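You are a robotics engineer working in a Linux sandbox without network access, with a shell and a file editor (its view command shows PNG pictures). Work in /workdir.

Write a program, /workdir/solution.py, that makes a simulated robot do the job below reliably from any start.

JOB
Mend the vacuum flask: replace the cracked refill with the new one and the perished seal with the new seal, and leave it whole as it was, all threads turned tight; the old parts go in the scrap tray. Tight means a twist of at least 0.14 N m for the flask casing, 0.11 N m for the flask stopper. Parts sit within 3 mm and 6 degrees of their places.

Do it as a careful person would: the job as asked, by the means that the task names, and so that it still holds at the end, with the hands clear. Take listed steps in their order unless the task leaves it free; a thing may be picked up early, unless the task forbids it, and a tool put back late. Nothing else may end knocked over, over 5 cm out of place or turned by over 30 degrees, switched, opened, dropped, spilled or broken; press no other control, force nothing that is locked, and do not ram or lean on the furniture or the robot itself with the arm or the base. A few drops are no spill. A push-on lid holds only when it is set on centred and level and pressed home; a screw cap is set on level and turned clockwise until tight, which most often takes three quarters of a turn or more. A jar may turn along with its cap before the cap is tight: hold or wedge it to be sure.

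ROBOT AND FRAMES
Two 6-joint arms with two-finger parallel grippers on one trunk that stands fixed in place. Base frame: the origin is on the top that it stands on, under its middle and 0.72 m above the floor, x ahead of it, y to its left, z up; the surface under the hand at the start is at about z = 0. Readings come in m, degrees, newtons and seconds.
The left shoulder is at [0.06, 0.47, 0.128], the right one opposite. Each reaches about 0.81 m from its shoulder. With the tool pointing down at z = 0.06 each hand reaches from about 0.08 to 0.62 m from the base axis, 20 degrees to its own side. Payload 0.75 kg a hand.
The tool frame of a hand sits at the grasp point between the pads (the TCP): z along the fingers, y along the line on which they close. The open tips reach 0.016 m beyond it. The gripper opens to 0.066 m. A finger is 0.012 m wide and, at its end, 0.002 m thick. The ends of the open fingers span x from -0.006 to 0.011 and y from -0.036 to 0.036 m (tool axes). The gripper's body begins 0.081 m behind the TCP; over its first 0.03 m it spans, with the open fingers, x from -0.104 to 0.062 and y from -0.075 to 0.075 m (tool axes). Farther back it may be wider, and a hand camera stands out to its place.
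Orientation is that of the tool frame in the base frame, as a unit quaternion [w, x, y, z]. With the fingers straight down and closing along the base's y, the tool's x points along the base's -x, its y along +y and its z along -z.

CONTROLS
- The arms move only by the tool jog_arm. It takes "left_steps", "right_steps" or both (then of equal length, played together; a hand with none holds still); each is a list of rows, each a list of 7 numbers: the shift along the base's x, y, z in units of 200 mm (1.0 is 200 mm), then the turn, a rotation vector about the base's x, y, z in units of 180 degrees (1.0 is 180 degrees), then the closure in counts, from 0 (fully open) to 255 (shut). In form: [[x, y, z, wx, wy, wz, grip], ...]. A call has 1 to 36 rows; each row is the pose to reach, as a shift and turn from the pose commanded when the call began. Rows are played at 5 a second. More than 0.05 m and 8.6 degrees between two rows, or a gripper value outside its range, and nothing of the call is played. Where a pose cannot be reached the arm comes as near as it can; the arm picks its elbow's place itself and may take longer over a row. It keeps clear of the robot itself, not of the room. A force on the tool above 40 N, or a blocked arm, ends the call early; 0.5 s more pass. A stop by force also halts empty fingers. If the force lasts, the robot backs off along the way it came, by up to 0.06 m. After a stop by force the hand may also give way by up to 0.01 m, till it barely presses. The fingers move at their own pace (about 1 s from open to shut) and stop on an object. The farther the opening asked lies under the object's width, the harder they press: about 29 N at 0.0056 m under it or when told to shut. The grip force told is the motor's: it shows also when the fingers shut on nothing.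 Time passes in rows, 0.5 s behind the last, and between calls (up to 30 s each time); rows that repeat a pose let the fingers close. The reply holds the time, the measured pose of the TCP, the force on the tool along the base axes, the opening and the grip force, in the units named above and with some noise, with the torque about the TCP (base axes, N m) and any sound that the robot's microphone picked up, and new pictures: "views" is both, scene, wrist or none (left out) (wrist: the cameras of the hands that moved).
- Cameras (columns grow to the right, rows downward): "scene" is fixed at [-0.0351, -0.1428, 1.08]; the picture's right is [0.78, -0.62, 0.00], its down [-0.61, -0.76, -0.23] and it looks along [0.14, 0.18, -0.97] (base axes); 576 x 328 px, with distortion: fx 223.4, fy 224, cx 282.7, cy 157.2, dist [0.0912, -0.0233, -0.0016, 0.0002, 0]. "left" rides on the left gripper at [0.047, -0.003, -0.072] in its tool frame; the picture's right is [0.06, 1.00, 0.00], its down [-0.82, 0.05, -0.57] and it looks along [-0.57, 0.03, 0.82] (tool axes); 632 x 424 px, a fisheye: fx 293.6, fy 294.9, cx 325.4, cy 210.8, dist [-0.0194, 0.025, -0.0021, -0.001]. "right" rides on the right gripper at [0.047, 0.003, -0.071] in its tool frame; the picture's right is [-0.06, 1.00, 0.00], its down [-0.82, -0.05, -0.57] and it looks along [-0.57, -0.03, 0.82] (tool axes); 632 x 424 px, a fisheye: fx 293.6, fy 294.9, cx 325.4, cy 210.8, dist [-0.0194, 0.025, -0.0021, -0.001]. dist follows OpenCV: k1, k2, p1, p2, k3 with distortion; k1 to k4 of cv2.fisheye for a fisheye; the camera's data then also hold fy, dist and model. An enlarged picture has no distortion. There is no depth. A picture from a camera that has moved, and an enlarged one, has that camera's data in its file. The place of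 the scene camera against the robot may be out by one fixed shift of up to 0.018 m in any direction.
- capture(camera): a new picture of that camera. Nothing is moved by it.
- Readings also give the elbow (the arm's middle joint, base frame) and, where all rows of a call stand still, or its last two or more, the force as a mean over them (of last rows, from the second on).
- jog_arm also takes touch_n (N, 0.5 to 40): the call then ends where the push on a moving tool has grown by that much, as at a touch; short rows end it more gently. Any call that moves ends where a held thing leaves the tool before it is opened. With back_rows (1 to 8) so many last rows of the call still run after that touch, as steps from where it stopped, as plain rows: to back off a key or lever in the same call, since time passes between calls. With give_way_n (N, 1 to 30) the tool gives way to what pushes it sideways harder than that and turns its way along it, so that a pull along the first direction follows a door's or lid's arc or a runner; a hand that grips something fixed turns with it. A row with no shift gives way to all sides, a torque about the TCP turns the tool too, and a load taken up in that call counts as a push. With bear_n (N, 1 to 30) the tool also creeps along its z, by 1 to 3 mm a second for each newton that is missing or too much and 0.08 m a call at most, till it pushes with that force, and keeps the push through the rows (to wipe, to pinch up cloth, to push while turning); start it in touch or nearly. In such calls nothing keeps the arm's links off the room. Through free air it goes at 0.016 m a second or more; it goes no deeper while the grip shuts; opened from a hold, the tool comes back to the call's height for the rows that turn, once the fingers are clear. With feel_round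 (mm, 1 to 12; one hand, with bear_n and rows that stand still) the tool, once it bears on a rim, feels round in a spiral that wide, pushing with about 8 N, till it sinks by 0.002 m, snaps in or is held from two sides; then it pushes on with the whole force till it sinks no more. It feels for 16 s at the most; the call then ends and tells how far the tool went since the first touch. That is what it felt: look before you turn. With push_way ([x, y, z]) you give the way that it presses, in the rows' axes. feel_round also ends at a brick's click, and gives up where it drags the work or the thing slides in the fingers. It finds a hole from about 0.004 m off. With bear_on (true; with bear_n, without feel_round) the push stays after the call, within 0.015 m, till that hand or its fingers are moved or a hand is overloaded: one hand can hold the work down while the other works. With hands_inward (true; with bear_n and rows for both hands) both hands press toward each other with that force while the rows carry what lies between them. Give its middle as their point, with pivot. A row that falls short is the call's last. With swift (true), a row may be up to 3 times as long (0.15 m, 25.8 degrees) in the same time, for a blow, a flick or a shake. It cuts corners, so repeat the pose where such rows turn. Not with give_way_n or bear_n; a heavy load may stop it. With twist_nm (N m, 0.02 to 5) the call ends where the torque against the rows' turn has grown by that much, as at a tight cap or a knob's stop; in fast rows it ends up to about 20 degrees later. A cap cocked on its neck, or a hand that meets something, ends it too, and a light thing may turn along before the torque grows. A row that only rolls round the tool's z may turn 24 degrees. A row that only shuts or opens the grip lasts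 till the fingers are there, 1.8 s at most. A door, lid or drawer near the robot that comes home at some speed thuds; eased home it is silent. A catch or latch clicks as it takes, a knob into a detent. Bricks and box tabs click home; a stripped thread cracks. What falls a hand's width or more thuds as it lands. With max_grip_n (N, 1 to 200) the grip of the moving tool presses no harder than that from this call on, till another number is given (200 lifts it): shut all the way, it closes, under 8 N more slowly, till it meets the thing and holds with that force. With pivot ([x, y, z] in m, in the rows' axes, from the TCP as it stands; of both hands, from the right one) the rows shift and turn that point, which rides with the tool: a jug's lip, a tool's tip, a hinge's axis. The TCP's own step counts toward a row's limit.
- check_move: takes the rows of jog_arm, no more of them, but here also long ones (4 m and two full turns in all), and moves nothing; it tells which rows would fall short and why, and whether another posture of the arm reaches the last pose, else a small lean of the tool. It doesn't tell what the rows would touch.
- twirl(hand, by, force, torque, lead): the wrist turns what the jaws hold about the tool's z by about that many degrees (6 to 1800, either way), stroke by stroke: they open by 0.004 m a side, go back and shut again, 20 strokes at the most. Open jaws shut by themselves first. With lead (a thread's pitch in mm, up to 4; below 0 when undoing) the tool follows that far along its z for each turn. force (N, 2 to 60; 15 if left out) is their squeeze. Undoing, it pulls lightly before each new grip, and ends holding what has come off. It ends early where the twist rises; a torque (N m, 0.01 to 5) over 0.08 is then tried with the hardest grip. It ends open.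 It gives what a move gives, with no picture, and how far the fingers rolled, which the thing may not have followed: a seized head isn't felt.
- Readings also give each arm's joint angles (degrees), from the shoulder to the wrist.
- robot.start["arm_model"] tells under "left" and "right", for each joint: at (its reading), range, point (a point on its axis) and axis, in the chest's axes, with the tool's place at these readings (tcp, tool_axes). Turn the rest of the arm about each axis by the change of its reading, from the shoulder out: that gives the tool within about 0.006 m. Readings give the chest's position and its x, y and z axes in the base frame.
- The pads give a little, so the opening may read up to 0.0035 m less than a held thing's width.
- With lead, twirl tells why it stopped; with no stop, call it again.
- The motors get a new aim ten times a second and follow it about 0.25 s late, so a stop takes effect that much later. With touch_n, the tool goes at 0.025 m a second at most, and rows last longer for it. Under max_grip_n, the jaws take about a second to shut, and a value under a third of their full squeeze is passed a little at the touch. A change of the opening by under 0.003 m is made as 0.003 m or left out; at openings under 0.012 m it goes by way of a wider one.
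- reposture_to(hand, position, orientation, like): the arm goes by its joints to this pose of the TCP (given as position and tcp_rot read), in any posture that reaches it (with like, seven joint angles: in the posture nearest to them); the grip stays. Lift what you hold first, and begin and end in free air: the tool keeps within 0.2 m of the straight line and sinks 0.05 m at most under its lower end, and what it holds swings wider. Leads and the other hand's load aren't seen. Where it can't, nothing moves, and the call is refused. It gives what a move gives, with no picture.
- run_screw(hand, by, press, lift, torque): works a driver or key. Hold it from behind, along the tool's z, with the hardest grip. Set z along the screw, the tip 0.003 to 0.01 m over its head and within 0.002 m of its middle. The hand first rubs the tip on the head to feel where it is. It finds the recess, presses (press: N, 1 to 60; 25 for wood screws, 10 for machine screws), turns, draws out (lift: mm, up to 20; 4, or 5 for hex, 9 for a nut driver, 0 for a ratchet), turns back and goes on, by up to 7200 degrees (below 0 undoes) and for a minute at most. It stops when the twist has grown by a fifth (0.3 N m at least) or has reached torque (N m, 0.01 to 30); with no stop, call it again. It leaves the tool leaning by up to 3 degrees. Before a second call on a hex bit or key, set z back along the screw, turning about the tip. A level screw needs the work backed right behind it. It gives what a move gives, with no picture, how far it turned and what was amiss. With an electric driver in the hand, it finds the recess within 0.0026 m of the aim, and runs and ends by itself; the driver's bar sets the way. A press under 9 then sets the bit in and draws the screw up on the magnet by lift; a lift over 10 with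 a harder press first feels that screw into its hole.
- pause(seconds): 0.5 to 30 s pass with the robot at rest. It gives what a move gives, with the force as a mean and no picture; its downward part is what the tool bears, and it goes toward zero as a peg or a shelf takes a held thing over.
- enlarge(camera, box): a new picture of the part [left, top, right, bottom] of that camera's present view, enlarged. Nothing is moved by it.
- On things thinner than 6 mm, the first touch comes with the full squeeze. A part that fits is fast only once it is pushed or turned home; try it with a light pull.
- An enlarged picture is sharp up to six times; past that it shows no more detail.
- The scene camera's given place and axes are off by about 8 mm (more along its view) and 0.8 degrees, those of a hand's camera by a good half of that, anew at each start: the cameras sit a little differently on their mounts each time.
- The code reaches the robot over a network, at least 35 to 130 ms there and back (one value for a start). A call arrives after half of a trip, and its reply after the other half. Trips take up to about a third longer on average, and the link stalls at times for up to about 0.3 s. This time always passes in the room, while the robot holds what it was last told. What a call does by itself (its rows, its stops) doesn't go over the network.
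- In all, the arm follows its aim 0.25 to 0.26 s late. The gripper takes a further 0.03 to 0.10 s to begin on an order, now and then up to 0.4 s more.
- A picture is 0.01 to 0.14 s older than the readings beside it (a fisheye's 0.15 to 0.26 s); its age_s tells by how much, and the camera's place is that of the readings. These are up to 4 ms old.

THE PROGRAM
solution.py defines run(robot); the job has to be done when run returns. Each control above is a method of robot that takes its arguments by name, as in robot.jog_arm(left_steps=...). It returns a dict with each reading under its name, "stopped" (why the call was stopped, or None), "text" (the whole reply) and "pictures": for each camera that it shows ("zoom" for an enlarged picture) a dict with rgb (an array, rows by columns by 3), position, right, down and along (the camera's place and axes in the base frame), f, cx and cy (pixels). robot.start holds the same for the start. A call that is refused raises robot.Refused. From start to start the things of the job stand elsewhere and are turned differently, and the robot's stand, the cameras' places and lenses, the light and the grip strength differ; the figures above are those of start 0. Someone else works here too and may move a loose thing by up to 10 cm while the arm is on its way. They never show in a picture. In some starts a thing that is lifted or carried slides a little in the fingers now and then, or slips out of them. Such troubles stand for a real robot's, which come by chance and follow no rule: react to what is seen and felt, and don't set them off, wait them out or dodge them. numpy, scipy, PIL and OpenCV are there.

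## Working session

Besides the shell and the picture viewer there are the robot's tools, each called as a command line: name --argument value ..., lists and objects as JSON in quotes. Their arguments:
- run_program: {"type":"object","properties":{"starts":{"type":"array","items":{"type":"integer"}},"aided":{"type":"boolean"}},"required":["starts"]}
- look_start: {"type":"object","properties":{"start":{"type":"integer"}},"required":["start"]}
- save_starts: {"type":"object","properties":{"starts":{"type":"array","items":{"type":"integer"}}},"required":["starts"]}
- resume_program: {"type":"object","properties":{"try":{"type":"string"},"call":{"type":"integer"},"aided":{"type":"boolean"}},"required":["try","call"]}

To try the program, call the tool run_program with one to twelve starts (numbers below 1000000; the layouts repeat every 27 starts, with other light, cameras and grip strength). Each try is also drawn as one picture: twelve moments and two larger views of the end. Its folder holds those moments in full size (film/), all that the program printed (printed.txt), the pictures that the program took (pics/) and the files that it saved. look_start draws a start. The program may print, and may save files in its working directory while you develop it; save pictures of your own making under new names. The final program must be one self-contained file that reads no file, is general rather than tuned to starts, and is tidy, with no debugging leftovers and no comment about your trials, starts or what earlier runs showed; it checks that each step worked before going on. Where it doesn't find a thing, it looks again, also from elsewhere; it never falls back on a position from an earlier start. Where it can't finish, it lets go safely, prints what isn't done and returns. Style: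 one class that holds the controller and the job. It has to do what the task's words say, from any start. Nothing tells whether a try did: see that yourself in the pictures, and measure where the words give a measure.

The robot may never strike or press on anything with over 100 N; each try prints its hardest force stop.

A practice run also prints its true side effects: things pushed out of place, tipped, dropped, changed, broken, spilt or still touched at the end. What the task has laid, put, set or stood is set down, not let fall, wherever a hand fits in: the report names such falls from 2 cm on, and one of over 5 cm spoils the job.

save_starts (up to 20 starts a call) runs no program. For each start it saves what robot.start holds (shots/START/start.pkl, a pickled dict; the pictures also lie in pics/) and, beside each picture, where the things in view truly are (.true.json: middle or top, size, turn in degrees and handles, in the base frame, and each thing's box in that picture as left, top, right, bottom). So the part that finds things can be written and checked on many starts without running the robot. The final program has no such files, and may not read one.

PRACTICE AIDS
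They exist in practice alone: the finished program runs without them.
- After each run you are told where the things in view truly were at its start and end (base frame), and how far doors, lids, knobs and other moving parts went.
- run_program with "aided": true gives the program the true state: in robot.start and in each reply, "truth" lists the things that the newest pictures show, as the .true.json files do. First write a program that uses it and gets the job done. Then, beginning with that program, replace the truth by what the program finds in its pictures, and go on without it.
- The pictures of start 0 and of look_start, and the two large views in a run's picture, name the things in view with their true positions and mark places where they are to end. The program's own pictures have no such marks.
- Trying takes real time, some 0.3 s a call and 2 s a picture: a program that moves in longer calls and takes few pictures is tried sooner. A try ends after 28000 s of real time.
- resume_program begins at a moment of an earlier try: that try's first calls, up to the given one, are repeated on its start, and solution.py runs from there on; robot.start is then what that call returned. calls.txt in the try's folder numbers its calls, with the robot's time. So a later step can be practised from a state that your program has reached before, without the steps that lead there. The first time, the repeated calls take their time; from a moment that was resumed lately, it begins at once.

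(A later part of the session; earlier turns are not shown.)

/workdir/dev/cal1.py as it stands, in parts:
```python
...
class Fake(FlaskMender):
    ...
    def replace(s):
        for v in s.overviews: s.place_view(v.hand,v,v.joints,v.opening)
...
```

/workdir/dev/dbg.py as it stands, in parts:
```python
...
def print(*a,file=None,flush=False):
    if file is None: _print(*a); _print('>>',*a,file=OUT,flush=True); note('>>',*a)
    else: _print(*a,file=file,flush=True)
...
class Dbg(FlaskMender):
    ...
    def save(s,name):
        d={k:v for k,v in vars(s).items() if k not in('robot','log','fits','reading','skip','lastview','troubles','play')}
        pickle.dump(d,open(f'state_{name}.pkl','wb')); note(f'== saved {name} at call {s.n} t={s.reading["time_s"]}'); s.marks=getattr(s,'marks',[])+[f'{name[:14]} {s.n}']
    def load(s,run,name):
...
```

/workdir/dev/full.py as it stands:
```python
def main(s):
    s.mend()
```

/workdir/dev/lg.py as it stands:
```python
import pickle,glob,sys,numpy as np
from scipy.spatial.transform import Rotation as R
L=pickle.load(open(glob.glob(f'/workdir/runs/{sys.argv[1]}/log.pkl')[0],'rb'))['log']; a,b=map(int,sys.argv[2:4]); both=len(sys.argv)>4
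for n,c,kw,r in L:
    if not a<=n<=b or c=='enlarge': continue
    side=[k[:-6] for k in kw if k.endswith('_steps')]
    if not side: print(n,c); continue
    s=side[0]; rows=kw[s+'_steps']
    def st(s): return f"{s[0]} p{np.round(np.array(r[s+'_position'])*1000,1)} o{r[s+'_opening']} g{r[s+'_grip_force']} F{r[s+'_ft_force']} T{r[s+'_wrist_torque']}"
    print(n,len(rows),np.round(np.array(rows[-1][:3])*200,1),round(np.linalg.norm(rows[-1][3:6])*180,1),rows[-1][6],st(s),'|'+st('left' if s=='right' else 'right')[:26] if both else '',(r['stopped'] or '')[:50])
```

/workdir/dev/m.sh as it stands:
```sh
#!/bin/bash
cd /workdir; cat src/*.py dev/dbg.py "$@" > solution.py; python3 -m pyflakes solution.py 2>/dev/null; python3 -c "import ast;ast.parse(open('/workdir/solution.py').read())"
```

run_program --starts '[1001,1003,1005,1007,1009,1011,1013,1015,1018,1020,1022,1024]'

```text
start 1001: the program ran to its end; ended at 1028 s after 829 calls; force stops 0; side effects: none; picture: runs/101_start1001/film.png
truly, at the start (base frame, m): flask foot middle [0.086, 0.119, 0.018], turned 61.0 degrees; new refill middle [-0.003, 0.104, 0.073], turned 82.0 degrees; new seal middle [0.122, 0.237, 0.006], turned 69.0 degrees; flask casing middle [0.086, 0.119, 0.103], turned 61.0 degrees; flask cup middle [0.086, 0.119, 0.179], turned 61.0 degrees; scrap tray top [0.054, -0.236, 0.004], turned 77.0 degrees
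truly, at the end (base frame, m): flask foot middle [0.177, 0.04, 0.018], turned 49.0 degrees; new refill middle [0.177, 0.04, 0.085], turned -121.0 degrees; new seal middle [0.177, 0.04, 0.155], turned 5.0 degrees; flask casing middle [0.177, 0.04, 0.103], turned 143.0 degrees; flask cup middle [0.177, 0.04, 0.179], turned 143.0 degrees; cracked refill middle [0.058, -0.222, 0.028], turned 78.0 degrees; perished seal middle [0.047, -0.279, 0.01], turned -41.0 degrees; scrap tray top [0.053, -0.235, 0.004], turned 77.0 degrees; scrap tray middle [0.053, -0.235, 0.015], turned 77.0 degrees
Looking for the flask.
The casing is tight at 0.49 N m.
The flask is mended.

start 1003: the program ran to its end; ended at 1068 s after 834 calls; force stops 0; side effects: none; picture: runs/101_start1003/film.png
truly, at the start (base frame, m): flask foot middle [0.182, -0.051, 0.018], turned -148.0 degrees; new refill middle [0.051, -0.205, 0.073], turned 9.0 degrees; new seal middle [0.023, -0.279, 0.006], turned -79.0 degrees; flask casing middle [0.182, -0.051, 0.103], turned -148.0 degrees; flask cup middle [0.182, -0.051, 0.179], turned -148.0 degrees; scrap tray top [0.089, 0.186, 0.004], turned -82.0 degrees; leaflet middle [0.339, 0.221, 0.133], turned -92.0 degrees; mug middle [0.55, -0.27, 0.048], turned 110.0 degrees
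truly, at the end (base frame, m): flask foot middle [0.231, -0.182, 0.018], turned 176.0 degrees; new refill middle [0.231, -0.181, 0.085], turned 173.0 degrees; flask casing middle [0.231, -0.182, 0.103], turned 170.0 degrees; flask cup middle [0.231, -0.182, 0.179], turned 170.0 degrees; cracked refill middle [0.097, 0.16, 0.028], turned 99.0 degrees; perished seal middle [0.088, 0.221, 0.01], turned 25.0 degrees; scrap tray top [0.09, 0.185, 0.004], turned -82.0 degrees; leaflet middle [0.339, 0.221, 0.133], turned -92.0 degrees; scrap tray middle [0.09, 0.185, 0.015], turned -82.0 degrees; carton of flask cups middle [0.54, -0.5, 0.045], turned -85.0 degrees
Looking for the perished seal.
The casing is tight at 0.49 N m.
The flask is mended.

start 1005: the program ran to its end; ended at 1206 s after 931 calls; force stops 0; side effects: none; picture: runs/101_start1005/film.png
truly, at the start (base frame, m): flask foot middle [0.261, -0.201, 0.018], turned -80.0 degrees; new refill middle [0.036, -0.119, 0.073], turned 7.0 degrees; new seal middle [0.146, -0.128, 0.006], turned 79.0 degrees; flask casing middle [0.261, -0.201, 0.103], turned -80.0 degrees; flask cup middle [0.261, -0.201, 0.179], turned -80.0 degrees; scrap tray top [0.052, 0.253, 0.004], turned -110.0 degrees; mug middle [0.5, -0.32, 0.048], turned 110.0 degrees; leaflet middle [0.371, 0.253, 0.133], turned -105.0 degrees; carton of flask cups middle [0.49, -0.55, 0.045], turned -85.0 degrees
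truly, at the end (base frame, m): flask foot middle [0.264, -0.199, 0.018], turned -83.0 degrees; new refill middle [0.265, -0.199, 0.085], turned 52.0 degrees; new seal middle [0.265, -0.199, 0.155], turned -118.0 degrees; flask casing middle [0.264, -0.199, 0.103], turned -38.0 degrees; flask cup middle [0.264, -0.199, 0.179], turned -38.0 degrees; cracked refill middle [0.061, 0.275, 0.027], turned -111.0 degrees; perished seal middle [0.043, 0.217, 0.01], turned 165.0 degrees; scrap tray top [0.052, 0.253, 0.004], turned -110.0 degrees; leaflet middle [0.371, 0.253, 0.133], turned -105.0 degrees; mug middle [0.5, -0.32, 0.048], turned 110.0 degrees; carton of flask cups middle [0.49, -0.55, 0.045], turned -85.0 degrees; scrap tray middle [0.052, 0.253, 0.015], turned -110.0 degrees
The casing is tight at 0.44 N m.
The flask is mended.

start 1007: the program ran to its end; ended at 1133 s after 868 calls; force stops 0; side effects: none; picture: runs/101_start1007/film.png
truly, at the start (base frame, m): flask foot middle [0.24, 0.039, 0.018], turned 51.0 degrees; new refill middle [0.153, 0.331, 0.073], turned -174.0 degrees; new seal middle [0.088, 0.202, 0.006], turned -25.0 degrees; flask casing middle [0.24, 0.039, 0.103], turned 51.0 degrees; flask cup middle [0.24, 0.039, 0.179], turned 51.0 degrees; scrap tray top [0.126, -0.156, 0.004], turned 88.0 degrees; scrap tray middle [0.126, -0.156, 0.015], turned 88.0 degrees
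truly, at the end (base frame, m): flask foot middle [0.226, 0.14, 0.018], turned 56.0 degrees; new refill middle [0.226, 0.14, 0.085], turned -74.0 degrees; new seal middle [0.226, 0.14, 0.155], turned 52.0 degrees; flask casing middle [0.226, 0.14, 0.103], turned 90.0 degrees; flask cup middle [0.226, 0.14, 0.179], turned 90.0 degrees; cracked refill middle [0.119, -0.183, 0.028], turned 87.0 degrees; perished seal middle [0.119, -0.13, 0.01], turned -92.0 degrees; scrap tray top [0.126, -0.157, 0.004], turned 88.0 degrees; scrap tray middle [0.126, -0.157, 0.015], turned 88.0 degrees
Looking for the scrap tray.
The casing is tight at 0.46 N m.
The flask is mended.

start 1009: the program ran to its end; ended at 1145 s after 897 calls; force stops 0; side effects: none; picture: runs/101_start1009/film.png
truly, at the start (base frame, m): flask foot middle [0.103, -0.04, 0.018], turned -86.0 degrees; new refill middle [0.2, -0.203, 0.073], turned -79.0 degrees; new seal middle [0.11, -0.149, 0.006], turned -33.0 degrees; flask casing middle [0.103, -0.04, 0.103], turned -86.0 degrees; flask cup middle [0.103, -0.04, 0.179], turned -86.0 degrees; scrap tray top [0.082, 0.187, 0.004], turned 0.0 degrees; leaflet middle [0.512, 0.258, 0.133], turned -86.0 degrees; scrap tray middle [0.082, 0.187, 0.015], turned 0.0 degrees; mug middle [0.55, -0.17, 0.048], turned 110.0 degrees
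truly, at the end (base frame, m): flask foot middle [0.274, -0.105, 0.018], turned -110.0 degrees; new refill middle [0.274, -0.105, 0.085], turned -10.0 degrees; new seal middle [0.274, -0.105, 0.155], turned -3.0 degrees; flask casing middle [0.274, -0.105, 0.103], turned -106.0 degrees; flask cup middle [0.274, -0.105, 0.179], turned -106.0 degrees; cracked refill middle [0.11, 0.188, 0.027], turned 178.0 degrees; perished seal middle [0.053, 0.185, 0.01], turned 94.0 degrees; scrap tray top [0.082, 0.187, 0.004], turned 0.0 degrees; leaflet middle [0.512, 0.258, 0.133], turned -86.0 degrees; scrap tray middle [0.082, 0.187, 0.015], turned 0.0 degrees; carton of flask cups middle [0.54, -0.4, 0.045], turned -85.0 degrees
Looking for the scrap tray.
The casing is tight at 0.64 N m.
The flask is mended.

start 1011: the program ran to its end; ended at 1008 s after 789 calls; force stops 0; side effects: none; picture: runs/101_start1011/film.png
truly, at the start (base frame, m): flask foot middle [0.184, 0.002, 0.018], turned -108.0 degrees; new refill middle [0.042, -0.175, 0.073], turned 62.0 degrees; new seal middle [0.091, 0.046, 0.006], turned -54.0 degrees; flask casing middle [0.184, 0.002, 0.103], turned -108.0 degrees; flask cup middle [0.184, 0.002, 0.179], turned -108.0 degrees; scrap tray top [0.095, 0.198, 0.004], turned -91.0 degrees; leaflet middle [0.375, 0.255, 0.133], turned -94.0 degrees; carton of flask cups middle [0.54, -0.5, 0.045], turned -85.0 degrees; scrap tray middle [0.095, 0.198, 0.015], turned -91.0 degrees; mug middle [0.55, -0.27, 0.048], turned 110.0 degrees
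truly, at the end (base frame, m): flask foot middle [0.359, -0.197, 0.018], turned -143.0 degrees; new refill middle [0.359, -0.196, 0.085], turned 98.0 degrees; new seal middle [0.36, -0.196, 0.155], turned -151.0 degrees; flask casing middle [0.359, -0.197, 0.103], turned -125.0 degrees; flask cup middle [0.359, -0.197, 0.179], turned -125.0 degrees; cracked refill middle [0.102, 0.214, 0.028], turned 93.0 degrees; perished seal middle [0.104, 0.166, 0.01], turned 159.0 degrees; scrap tray top [0.096, 0.196, 0.004], turned -91.0 degrees; leaflet middle [0.375, 0.255, 0.133], turned -94.0 degrees; scrap tray middle [0.096, 0.196, 0.015], turned -91.0 degrees; carton of flask cups middle [0.54, -0.5, 0.045], turned -85.0 degrees
The casing is tight at 0.48 N m.
The flask is mended.

start 1013: the program ran to its end; ended at 1043 s after 826 calls; force stops 0; side effects: none; picture: runs/101_start1013/film.png
truly, at the start (base frame, m): flask foot middle [0.117, -0.073, 0.018], turned 136.0 degrees; new refill middle [0.083, 0.262, 0.073], turned -173.0 degrees; new seal middle [0.157, 0.093, 0.006], turned -124.0 degrees; flask casing middle [0.117, -0.073, 0.103], turned 136.0 degrees; flask cup middle [0.117, -0.073, 0.179], turned 136.0 degrees; scrap tray top [-0.001, -0.239, 0.004], turned 102.0 degrees
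truly, at the end (base frame, m): flask foot middle [0.057, 0.14, 0.018], turned 128.0 degrees; new refill middle [0.057, 0.14, 0.085], turned -107.0 degrees; new seal middle [0.057, 0.14, 0.155], turned -83.0 degrees; flask casing middle [0.057, 0.14, 0.103], turned 151.0 degrees; flask cup middle [0.057, 0.14, 0.179], turned 151.0 degrees; cracked refill middle [-0.008, -0.217, 0.028], turned -78.0 degrees; perished seal middle [0.002, -0.272, 0.01], turned -94.0 degrees; scrap tray top [-0.001, -0.239, 0.004], turned 102.0 degrees; scrap tray middle [-0.001, -0.239, 0.015], turned 102.0 degrees
The casing is tight at 0.54 N m.
The flask is mended.

start 1015: the program ran to its end; ended at 1049 s after 819 calls; force stops 0; side effects: none; picture: runs/101_start1015/film.png
truly, at the start (base frame, m): flask foot middle [0.167, 0.01, 0.018], turned -32.0 degrees; new refill middle [0.149, -0.287, 0.073], turned 69.0 degrees; new seal middle [0.011, -0.101, 0.006], turned 132.0 degrees; flask casing middle [0.167, 0.01, 0.103], turned -32.0 degrees; flask cup middle [0.167, 0.01, 0.179], turned -32.0 degrees; scrap tray top [0.14, 0.177, 0.004], turned -99.0 degrees; leaflet middle [0.396, 0.365, 0.133], turned -86.0 degrees; scrap tray middle [0.14, 0.177, 0.015], turned -99.0 degrees; carton of flask cups middle [0.54, -0.5, 0.045], turned -85.0 degrees; mug middle [0.55, -0.27, 0.048], turned 110.0 degrees
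truly, at the end (base frame, m): flask foot middle [0.187, -0.125, 0.018], turned -42.0 degrees; new refill middle [0.187, -0.125, 0.085], turned 107.0 degrees; new seal middle [0.187, -0.125, 0.155], turned 90.0 degrees; flask casing middle [0.187, -0.125, 0.103], turned -31.0 degrees; flask cup middle [0.187, -0.125, 0.179], turned -31.0 degrees; cracked refill middle [0.151, 0.163, 0.028], turned -98.0 degrees; perished seal middle [0.15, 0.218, 0.01], turned 18.0 degrees; scrap tray top [0.14, 0.176, 0.004], turned -99.0 degrees; leaflet middle [0.396, 0.365, 0.133], turned -86.0 degrees; scrap tray middle [0.14, 0.176, 0.015], turned -99.0 degrees; carton of flask cups middle [0.54, -0.5, 0.045], turned -85.0 degrees
The casing is tight at 0.57 N m.
The flask is mended.

start 1018: the program ran to its end; ended at 1111 s after 852 calls; force stops 0; side effects: none; picture: runs/101_start1018/film.png
truly, at the start (base frame, m): flask foot middle [0.118, -0.031, 0.018], turned -107.0 degrees; new refill middle [0.212, -0.064, 0.073], turned 64.0 degrees; new seal middle [0.059, -0.116, 0.006], turned -112.0 degrees; flask casing middle [0.118, -0.031, 0.103], turned -107.0 degrees; flask cup middle [0.118, -0.031, 0.179], turned -107.0 degrees; scrap tray top [0.076, 0.212, 0.004], turned -87.0 degrees; leaflet middle [0.435, 0.118, 0.133], turned -80.0 degrees; scrap tray middle [0.076, 0.212, 0.015], turned -87.0 degrees; carton of flask cups middle [0.54, -0.5, 0.045], turned -85.0 degrees; mug middle [0.55, -0.27, 0.048], turned 110.0 degrees
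truly, at the end (base frame, m): flask foot middle [0.213, -0.194, 0.018], turned -139.0 degrees; new refill middle [0.213, -0.194, 0.085], turned 52.0 degrees; new seal middle [0.213, -0.194, 0.155], turned 175.0 degrees; flask casing middle [0.213, -0.194, 0.103], turned -94.0 degrees; flask cup middle [0.213, -0.194, 0.179], turned -94.0 degrees; cracked refill middle [0.086, 0.236, 0.028], turned 96.0 degrees; perished seal middle [0.084, 0.185, 0.01], turned 41.0 degrees; scrap tray top [0.076, 0.212, 0.004], turned -87.0 degrees; scrap tray middle [0.076, 0.212, 0.015], turned -87.0 degrees; leaflet middle [0.435, 0.118, 0.133], turned -80.0 degrees; carton of flask cups middle [0.54, -0.5, 0.045], turned -85.0 degrees
The casing is tight at 0.38 N m.
The flask is mended.

start 1020: the program ran to its end; ended at 1003 s after 804 calls; force stops 0; side effects: none; picture: runs/101_start1020/film.png
truly, at the start (base frame, m): flask foot middle [0.251, 0.34, 0.018], turned 60.0 degrees; new refill middle [0.01, 0.286, 0.073], turned 22.0 degrees; new seal middle [0.127, 0.203, 0.006], turned 133.0 degrees; flask casing middle [0.251, 0.34, 0.103], turned 60.0 degrees; flask cup middle [0.251, 0.34, 0.179], turned 60.0 degrees; scrap tray top [0.078, -0.233, 0.004], turned 86.0 degrees
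truly, at the end (base frame, m): flask foot middle [0.234, 0.138, 0.018], turned 34.0 degrees; new refill middle [0.235, 0.138, 0.085], turned 24.0 degrees; new seal middle [0.235, 0.138, 0.155], turned -16.0 degrees; flask casing middle [0.234, 0.138, 0.103], turned 78.0 degrees; flask cup middle [0.234, 0.138, 0.179], turned 78.0 degrees; cracked refill middle [0.073, -0.251, 0.028], turned -96.0 degrees; perished seal middle [0.08, -0.199, 0.01], turned 129.0 degrees; scrap tray top [0.077, -0.23, 0.004], turned 86.0 degrees; scrap tray middle [0.077, -0.23, 0.015], turned 86.0 degrees
The casing is tight at 0.41 N m.
The flask is mended.

start 1022: the program ran to its end; ended at 1074 s after 790 calls; force stops 0; side effects: none; picture: runs/101_start1022/film.png
truly, at the start (base frame, m): flask foot middle [0.197, 0.159, 0.018], turned 57.0 degrees; new refill middle [0.141, 0.359, 0.073], turned -89.0 degrees; new seal middle [0.207, 0.437, 0.006], turned -174.0 degrees; flask casing middle [0.197, 0.159, 0.103], turned 57.0 degrees; flask cup middle [0.197, 0.159, 0.179], turned 57.0 degrees; scrap tray top [0.123, -0.169, 0.004], turned 86.0 degrees
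truly, at the end (base frame, m): flask foot middle [0.196, 0.163, 0.018], turned 54.0 degrees; new refill middle [0.196, 0.164, 0.085], turned 35.0 degrees; new seal middle [0.196, 0.163, 0.155], turned 126.0 degrees; flask casing middle [0.196, 0.163, 0.103], turned 84.0 degrees; flask cup middle [0.196, 0.163, 0.179], turned 84.0 degrees; cracked refill middle [0.118, -0.195, 0.028], turned 85.0 degrees; perished seal middle [0.123, -0.141, 0.01], turned -49.0 degrees; scrap tray top [0.124, -0.169, 0.004], turned 86.0 degrees; scrap tray middle [0.124, -0.169, 0.015], turned 86.0 degrees
Looking for the scrap tray.
put_casing_on: stopped in row 6 (left hand): the held thing left the tool; the commanded pose is now the measured one
The casing has left the left hand.
Looking for the casing.
The casing is tight at 0.52 N m.
The flask is mended.

start 1024: the program ran to its end; ended at 1146 s after 906 calls; force stops 2, the hardest at 45 N; side effects: none; picture: runs/101_start1024/film.png
truly, at the start (base frame, m): flask foot middle [0.106, 0.041, 0.018], turned -106.0 degrees; new refill middle [0.01, -0.212, 0.073], turned -87.0 degrees; new seal middle [0.208, -0.288, 0.006], turned 116.0 degrees; flask casing middle [0.106, 0.041, 0.103], turned -106.0 degrees; flask cup middle [0.106, 0.041, 0.179], turned -106.0 degrees; scrap tray top [0.077, 0.259, 0.004], turned -93.0 degrees; leaflet middle [0.369, 0.32, 0.133], turned -81.0 degrees; carton of flask cups middle [0.54, -0.5, 0.045], turned -85.0 degrees; scrap tray middle [0.077, 0.259, 0.015], turned -93.0 degrees; mug middle [0.55, -0.27, 0.048], turned 110.0 degrees
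truly, at the end (base frame, m): flask foot middle [0.188, -0.049, 0.018], turned -122.0 degrees; new refill middle [0.187, -0.049, 0.085], turned -84.0 degrees; flask casing middle [0.188, -0.049, 0.103], turned -85.0 degrees; flask cup middle [0.188, -0.049, 0.179], turned -85.0 degrees; cracked refill middle [0.08, 0.274, 0.027], turned -101.0 degrees; perished seal middle [0.084, 0.216, 0.01], turned 36.0 degrees; scrap tray top [0.077, 0.26, 0.004], turned -93.0 degrees; leaflet middle [0.369, 0.32, 0.133], turned -81.0 degrees; scrap tray middle [0.077, 0.26, 0.015], turned -93.0 degrees
Looking for the perished seal.
scrap_old_seal: stopped in row 1 (left hand): the force on the tool passed its limit at 45 N (the readings are from after the stop); the commanded pose is now the measured one
scrap_old_seal: stopped in row 1 (left hand): the force on the tool passed its limit at 40 N (the readings are from after the stop); the commanded pose is now the measured one
The casing is tight at 0.38 N m.
The flask is mended.
```

```bash
cd /workdir; head -3 runs/101_start1024/calls.txt | cut -c1-200; grep -n -i "force on the tool\|left the tool\|thud" runs/101_start*/calls.txt | cut -c1-220 | head; python3 - <<'E'
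from PIL import Image, ImageDraw
import glob
W=Image.new('RGB',(14*140,4*140))
for r,s in enumerate((1003,1024)):
    fs=sorted(glob.glob(f'runs/101_start{s}/pics/*_zoom.png'),key=lambda f:int(f.split('/')[-1].split('_')[0]))
    for k,f in enumerate(fs[-44:-16]):
        im=Image.open(f).convert('RGB').resize((140,140)); ImageDraw.Draw(im).text((2,2),f"{s}:{f.split('/')[-1][:-9]}",fill=(255,255,0)); W.paste(im,(k%14*140,(2*r+k//14)*140))
W.save('v/seals101.png')
E
```

```text
1 0.1 s enlarge
2 4.4 s jog_arm
3 4.5 s enlarge
```

View /workdir/v/seals101.png

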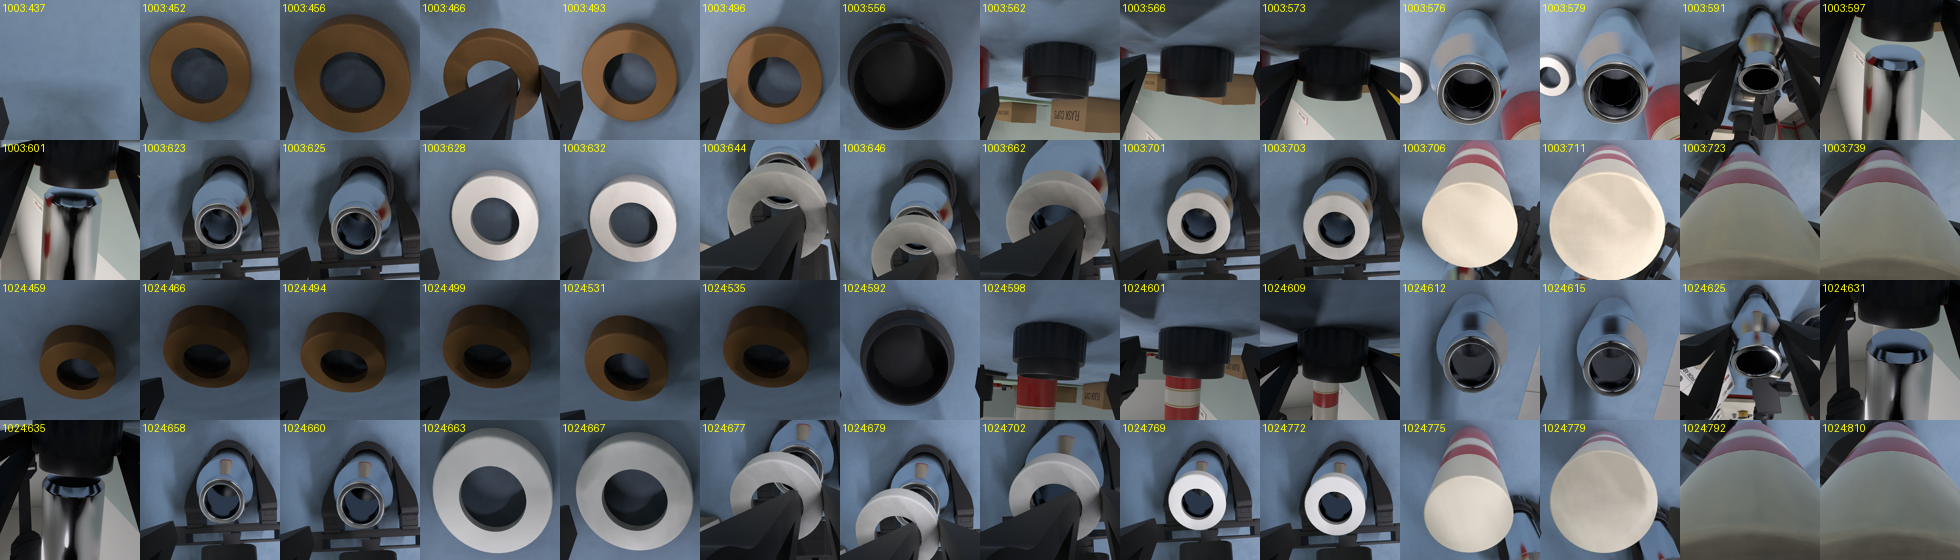

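View /workdir/runs/101_start1024/film.png

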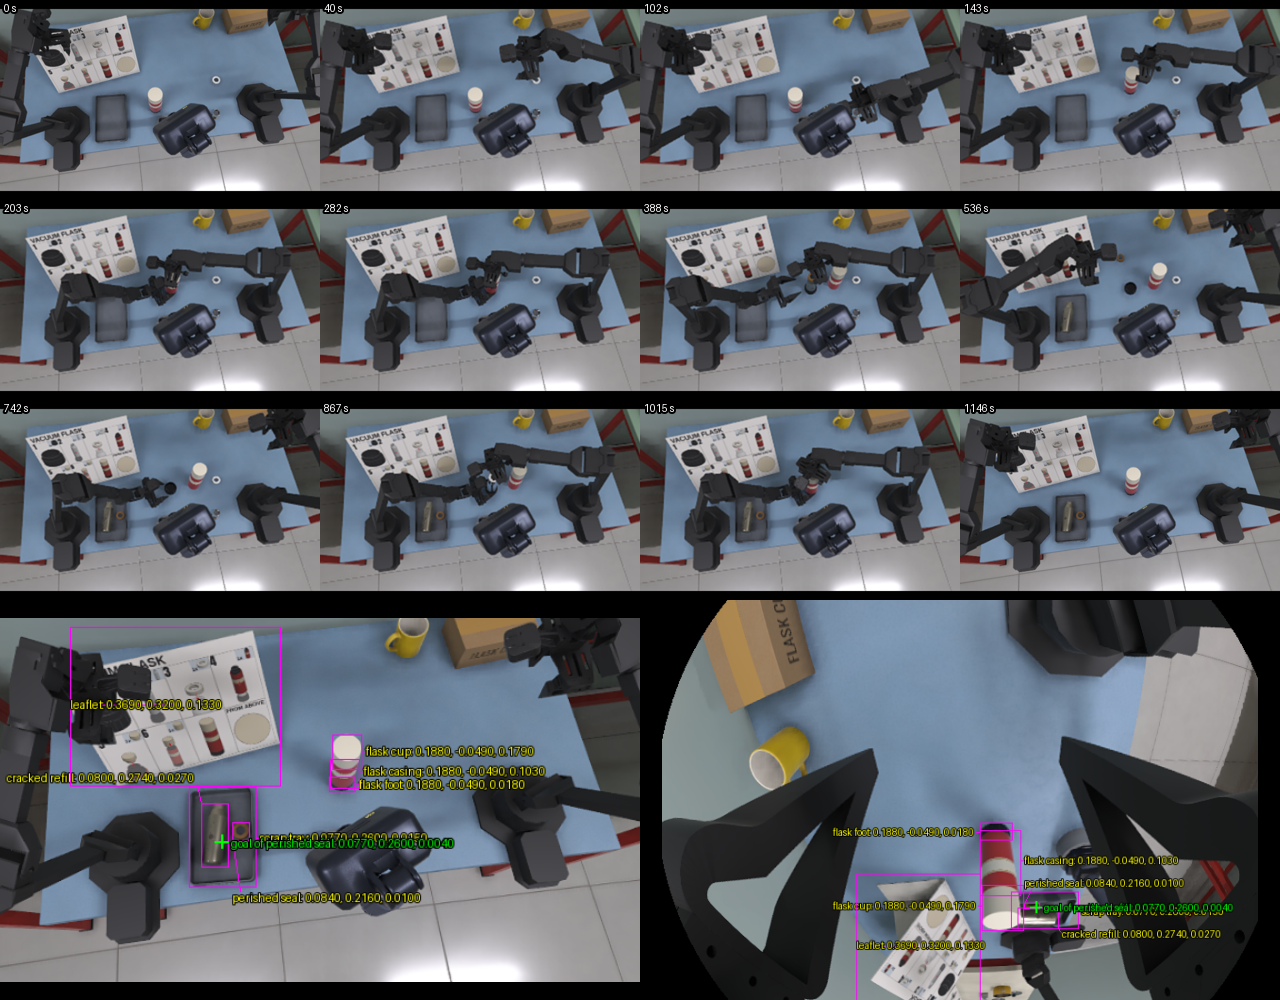

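```bash
cd /workdir; cp solution.py dev/final_101.py; dev/m.sh dev/full.py; echo "UNTIL='scrap_old_seal'" >> solution.py
```

```text
(no output)
```

run_program --starts '[1024]' --aided true

```text
start 1024: the program ran to its end; ended at 680 s after 490 calls; force stops 0; side effects: none; picture: runs/102_start1024/film.png
truly, at the start (base frame, m): flask foot middle [0.106, 0.041, 0.018], turned -106.0 degrees; new refill middle [0.01, -0.212, 0.073], turned -87.0 degrees; new seal middle [0.208, -0.288, 0.006], turned 116.0 degrees; flask casing middle [0.106, 0.041, 0.103], turned -106.0 degrees; flask cup middle [0.106, 0.041, 0.179], turned -106.0 degrees; scrap tray top [0.077, 0.259, 0.004], turned -93.0 degrees; leaflet middle [0.369, 0.32, 0.133], turned -81.0 degrees; carton of flask cups middle [0.54, -0.5, 0.045], turned -85.0 degrees; scrap tray middle [0.077, 0.259, 0.015], turned -93.0 degrees; mug middle [0.55, -0.27, 0.048], turned 110.0 degrees
truly, at the end (base frame, m): flask foot middle [0.193, -0.061, 0.018], turned -122.0 degrees; new refill middle [0.01, -0.212, 0.073], turned -87.0 degrees; new seal middle [0.208, -0.288, 0.006], turned 116.0 degrees; flask casing middle [0.311, -0.035, 0.079], turned 177.0 degrees; flask cup middle [0.311, -0.035, 0.155], turned 177.0 degrees; cracked refill middle [0.094, 0.285, 0.028], turned -90.0 degrees; perished seal middle [0.107, 0.233, 0.01], turned -88.0 degrees; scrap tray top [0.095, 0.254, 0.004], turned -92.0 degrees; scrap tray middle [0.095, 0.254, 0.015], turned -92.0 degrees; leaflet middle [0.369, 0.32, 0.133], turned -81.0 degrees; carton of flask cups middle [0.54, -0.5, 0.045], turned -85.0 degrees
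Looking for the scrap tray.
```

```bash
cd /workdir; cp dev/final_101.py solution.py; cut -c1-200 runs/102_start1024/out.txt
```

```text
   [357] rim missing 10 of 58
   [417] rim missing 29 of 89
>> Looking for the scrap tray.
   [428] tray merit 0.26 err [13. 21.] 3.0
[446] CLINGS l p=[ 76.9 254.6  17.9] z=[10.5 36. ] F=[0.1, -0.7, 3.2] T=[0.04, 0.05, 0.02] o=0.0125 gf=12.8
[456] CLINGS l p=[ 77.  253.3  18.1] z=[10.6 35.8] F=[0.9, 2.8, 4.1] T=[-0.05, 0.0, 0.01] o=0.0117 gf=13.3
[467] CLINGS l p=[ 76.9 255.5  16.8] z=[10.4 36.1] F=[0.4, -1.3, 8.9] T=[0.02, 0.04, 0.04] o=0.0129 gf=10.6
   ~~ [478] cracked refill moved [0.076, 0.28, 0.027] [0.094, 0.285, 0.028] tilt 90
   ~~ [478] scrap tray moved [0.076, 0.259, 0.015] [0.095, 0.254, 0.015] tilt 0
   [490] tray merit 0.26 err [-5. 26.] 2.0
| look_around 40, look_closely 46, loosen_casing 146, unscrew_casing 249, park_casing 280, pull_old_seal 345, scrap_old_refi 391, scrap_old_seal 490 | calls 490 t 679.7
```

```bash
cd /workdir; cat > /tmp/c.py <<'E'
import glob,re,pickle,numpy as np,collections
res=collections.defaultdict(list)
for f in sorted(glob.glob('runs/09[23469]_start*/more.txt')+glob.glob('runs/10[02]_start*/more.txt')):
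    t=open(f).read(); L={n:r for n,c,kw,r in pickle.load(open(f.replace('more.txt','log.pkl'),'rb'))['log']}
    cl=[int(x) for x in re.findall(r'\[(\d+)\] CLINGS',t)]
    g=[(int(n),s,np.array(p.split(),float),np.array(z.split(),float),float(o)) for n,s,p,z,o in re.findall(r'\[(\d+)\] grip (.) p=\[([^\]]*)\] z=\[([^\]]*)\].* o=([\d.]+)',t)]
    g=[x for x in g if 0.002<x[4]<0.015 and x[2][2]<14]
    for k,(n,s,p,z,o) in enumerate(g):
        dip=round(np.degrees(np.arccos(min(1,np.hypot(*np.radians(z)))))/5)*5; side='left' if s=='l' else 'right'
        F=max(L[i][side+'_ft_force'][2] for i in range(n-8,n+1) if side+'_ft_force' in L.get(i,{}))
        nxt=g[k+1][0] if k+1<len(g) else 9999
        res[dip].append((f[5:8]+f[14:-9],round(F),round(o*1000,1),sum(n<c<nxt for c in cl)))
for d,v in sorted(res.items()): print(d,len(v),v if len(v)<16 else ('maxF',max(x[1] for x in v),'clings',sum(x[3]>0 for x in v)))
E
python3 /tmp/c.py; grep -h "tray merit" runs/09[69]_start*/more.txt runs/10[02]_start*/more.txt | sed 's/.*err//' | tr -d '[]' | awk '{printf "%d ", sqrt($1*$1+$2*$2)}' | tr ' ' '\n' | sort -n | tr '\n' ' '; python3 dev/lg.py 102_start1024 436 448 | cut -c1-150; python3 dev/lg.py 102_start1024 467 478 | cut -c1-150
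```

```text
50 6 [('092471', 4, 11.5, 0), ('093485', 5, 12.1, 0), ('094496', 5, 11.9, 0), ('094501', 2, 10.9, 0), ('099525', 3, 12.3, 0), ('1021024', 20, 12.5, 3)]
60 16 ('maxF', 5, 'clings', 0)
75 16 ('maxF', 8, 'clings', 0)
90 133 ('maxF', 11, 'clings', 1)
1 1 1 1 1 1 1 1 2 2 2 2 2 2 2 3 3 3 4 4 4 4 4 4 4 4 4 4 4 4 4 4 4 4 5 5 5 5 5 5 5 5 5 5 6 6 6 6 6 7 7 7 7 7 7 7 7 7 8 8 8 8 8 8 8 8 8 9 9 9 10 10 10 10 10 10 10 10 10 10 10 10 11 11 11 11 12 13 13 13 13 13 13 13 14 14 14 16 17 17 18 18 18 18 19 19 19 24 26 436 1 [-0.4 -0.6 -6. ] 0.2 255 l p[ 76.1 235.8  38.8] o0.0109 g15.2 F[0.2, -0.7, 1.0] T[0.16, -0.06, 0.02]  
437 1 [ 0.   0.2 -3. ] 0.1 255 l p[ 76.3 236.2  36. ] o0.0109 g15.6 F[0.9, -0.4, 2.3] T[0.13, -0.05, 0.01]  
438 1 [-0.3 -0.2 -3. ] 0.2 255 l p[ 76.3 236.5  33.6] o0.0109 g15.4 F[-0.7, -1.0, 2.0] T[0.13, -0.02, 0.01]  
439 1 [-0.2 -0.4 -3. ] 0.8 255 l p[ 75.5 235.6  30.3] o0.0109 g15.5 F[0.3, -1.1, 2.9] T[0.17, -0.03, 0.02]  
440 1 [ 1.1  0.5 -3. ] 0.5 255 l p[ 75.5 235.9  27.3] o0.0109 g15.2 F[-0.2, -1.4, 1.8] T[0.14, -0.02, 0.01]  
441 1 [ 0.8  0.2 -3. ] 0.3 255 l p[ 76.4 236.1  23.8] o0.0109 g15.7 F[-0.1, -0.7, 2.0] T[0.12, 0.03, 0.04]  
442 1 [-0.4  0.  -3. ] 0.6 255 l p[ 76.4 236.   22.9] o0.0109 g15.1 F[-1.7, -3.1, 14.9] T[-0.11, 0.02, 0.02]  
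443 1 [ 0.   0.  -2.5] 0.0 255 l p[ 76.5 236.   22.9] o0.0109 g15.7 F[-2.0, -2.2, 20.5] T[-0.15, -0.02, -0.01]  
444 1 [ 0.3 -0.   4.4] 0.5 255 l p[ 76.6 236.1  22.9] o0.0109 g15.3 F[-1.0, -3.3, 10.7] T[-0.15, 0.04, 0.01]  
445 2 [0. 0. 0.] 0.0 170 l p[ 76.2 236.4  23.1] o0.0222 g0.1 F[-1.0, 0.7, 0.2] T[-0.01, 0.0, -0.03]  
446 2 [0. 0. 0.] 0.0 255 l p[ 77.  236.4  23.4] o0.0125 g12.8 F[0.1, -0.7, 3.2] T[0.04, 0.05, 0.02]  
447 1 [-1.  -2.5  5.2] 0.7 255 l p[ 76.9 236.5  23.4] o0.0125 g12.4 F[0.1, -2.3, -0.8] T[-0.2, -0.01, -0.07]  
448 1 [-0.4 -0.4  3.5] 0.5 255 l p[ 76.6 238.2  25. ] o0.0121 g16.0 F[0.5, 1.2, -3.5] T[-0.1, 0.02, -0.01]  
467 2 [0. 0. 0.] 0.0 255 l p[ 77.  237.3  22.3] o0.0129 g10.6 F[0.4, -1.3, 8.9] T[0.02, 0.04, 0.04]  
468 2 [-0.8 -5.   6.4] 1.1 255 l p[ 77.  236.7  23.8] o0.0129 g10.2 F[0.5, 1.5, -2.1] T[-0.08, -0.01, 0.02]  
469 1 [-0.5 -0.6  3.1] 0.8 255 l p[ 76.4 235.7  25.2] o0.0129 g10.6 F[-0.2, -0.5, -2.1] T[-0.08, 0.04, 0.04]  
470 1 [0.4 1.5 1.5] 0.1 255 l p[ 76.2 235.2  27.4] o0.0129 g10.5 F[-0.2, -3.1, -2.4] T[-0.05, -0.03, -0.03]  
471 1 [ 0.9  2.3 -3.6] 1.2 255 l p[ 76.6 235.6  28.2] o0.0129 g10.7 F[0.5, -0.1, 0.7] T[-0.08, 0.03, -0.02]  
472 2 [0. 0. 0.] 0.0 170 l p[ 76.6 235.9  28.3] o0.0218 g0.1 F[-0.6, 2.2, 2.2] T[-0.12, 0.02, 0.03]  
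473 1 [-0.1  0.7 -3. ] 0.3 170 l p[ 76.7 236.3  26.4] o0.0218 g0.0 F[-0.6, -1.2, 1.6] T[0.11, -0.01, -0.03]  
474 1 [-0.2 -1.3 -1.8] 0.3 170 l p[ 76.3 236.3  24.7] o0.0218 g0.0 F[0.5, 0.4, 1.5] T[0.14, -0.07, -0.01]  
475 1 [ 0.6 -0.3 -2. ] 0.2 170 l p[ 76.6 236.3  23.5] o0.0218 g0.0 F[-1.3, 0.0, 6.2] T[0.07, -0.08, 0.0]  
476 1 [-0.3 -0.2 -2. ] 0.5 170 l p[ 76.7 236.3  23.2] o0.0215 g0.0 F[-1.5, 2.1, 13.6] T[-0.31, -0.1, 0.03]  
477 1 [-0.2  0.4  3.2] 0.4 170 l p[ 76.6 236.4  23.3] o0.0215 g0.0 F[-0.9, 0.3, 7.9] T[-0.22, -0.11, -0.05]  
478 2 [0. 0. 0.] 0.0 0 l p[ 75.  236.7  23.2] o0.0655 g0.2 F[-1.5, 2.1, 6.2] T[-0.21, -0.16, 0.04]  
```

```bash
cd /workdir && cmp solution.py dev/final_101.py && echo same && wc -l solution.py && python3 -c "import ast;ast.parse(open('solution.py').read());print('ok')" && grep -nE "open\(|truth|pickle|imwrite|\.save\(|DEBUG|debug" solution.py; grep -nE "^class |^def run" solution.py; grep -niE "#.*(start [0-9]|trial|run [0-9]|earlier)" solution.py; ls
```

```text
same
2134 solution.py
ok
630:class FlaskMender:
2133:def run(robot):
dev
layouts.pkl
look.sh
mont.py
out.txt
pics
runs
shots
solution.py
src
src_v1
src_v10
src_v11
src_v12
src_v13
src_v14
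src_v15
src_v16
src_v2
src_v3
src_v4
src_v5
src_v6
src_v7
src_v8
src_v9
start0
t1.py
t10.py
t2.py
t3.py
t4.py
t5.py
t6.py
t7.py
t8.py
t9.py
tools_sum.py
v
```

```bash
cd /workdir && ls -d runs/101_* runs/102_* 2>/dev/null; for d in runs/101_*; do echo "== $d"; tail -n 6 $d/printed.txt | cut -c1-260; done; echo; for d in runs/102_*; do echo "== $d"; tail -n 4 $d/printed.txt | cut -c1-260; done; sed -n 1,30p solution.py
```

```text
runs/101_start1001
runs/101_start1003
runs/101_start1005
runs/101_start1007
runs/101_start1009
runs/101_start1011
runs/101_start1013
runs/101_start1015
runs/101_start1018
runs/101_start1020
runs/101_start1022
runs/101_start1024
runs/102_start1024
== runs/101_start1001
Looking for the flask.
The casing is tight at 0.49 N m.
The flask is mended.
== runs/101_start1003
Looking for the perished seal.
The casing is tight at 0.49 N m.
The flask is mended.
== runs/101_start1005
The casing is tight at 0.44 N m.
The flask is mended.
== runs/101_start1007
Looking for the scrap tray.
The casing is tight at 0.46 N m.
The flask is mended.
== runs/101_start1009
Looking for the scrap tray.
The casing is tight at 0.64 N m.
The flask is mended.
== runs/101_start1011
The casing is tight at 0.48 N m.
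The flask is mended.
== runs/101_start1013
The casing is tight at 0.54 N m.
The flask is mended.
== runs/101_start1015
The casing is tight at 0.57 N m.
The flask is mended.
== runs/101_start1018
The casing is tight at 0.38 N m.
The flask is mended.
== runs/101_start1020
The casing is tight at 0.41 N m.
The flask is mended.
== runs/101_start1022
Looking for the scrap tray.
put_casing_on: stopped in row 6 (left hand): the held thing left the tool; the commanded pose is now the measured one
The casing has left the left hand.
Looking for the casing.
The casing is tight at 0.52 N m.
The flask is mended.
== runs/101_start1024
Looking for the perished seal.
scrap_old_seal: stopped in row 1 (left hand): the force on the tool passed its limit at 45 N (the readings are from after the stop); the commanded pose is now the measured one
scrap_old_seal: stopped in row 1 (left hand): the force on the tool passed its limit at 40 N (the readings are from after the stop); the commanded pose is now the measured one
The casing is tight at 0.38 N m.
The flask is mended.

== runs/102_start1024
Looking for the scrap tray.
"""Mends the vacuum flask with two arms.

The hand on the side of the spare parts (the worker) handles things from above;
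the hand on the side of the scrap tray (the holder) steadies the foot and takes
the old parts away. Things are found in the pictures of the hand cameras, and
each close look also refines a model of where the hands truly are.
"""
from itertools import takewhile
from types import SimpleNamespace as Record

import cv2
import numpy as np
from scipy.ndimage import distance_transform_edt
from scipy.optimize import least_squares
from scipy.spatial import ConvexHull
from scipy.spatial.distance import cdist
from scipy.spatial.transform import Rotation

UP = np.array([0.0, 0.0, 1.0])
OPEN, SHUT = 0, 255

# ---- The robot (metres; points of a hand are in its tool frame) ----

SHOULDER = {"left": np.array([0.06, 0.47, 0.128]), "right": np.array([0.06, -0.47, 0.128])}
JOINT_SIGN = {"left": np.array([-1, 1, 1, -1, 1, -1]), "right": np.ones(6)}
JOINT_LOW = np.radians([-170, -100, 38, -165, -100, -168])
JOINT_HIGH = np.radians([170, 66, 168, 165, 122, 168])
# How far a joint's command may lead it either way before friction lets it follow.
JOINT_PLAY = np.radians([0.14, 0.38, 0.27, 0.16, 0.16, 0.12])
STRAIGHT_WRIST = np.radians(11)
```

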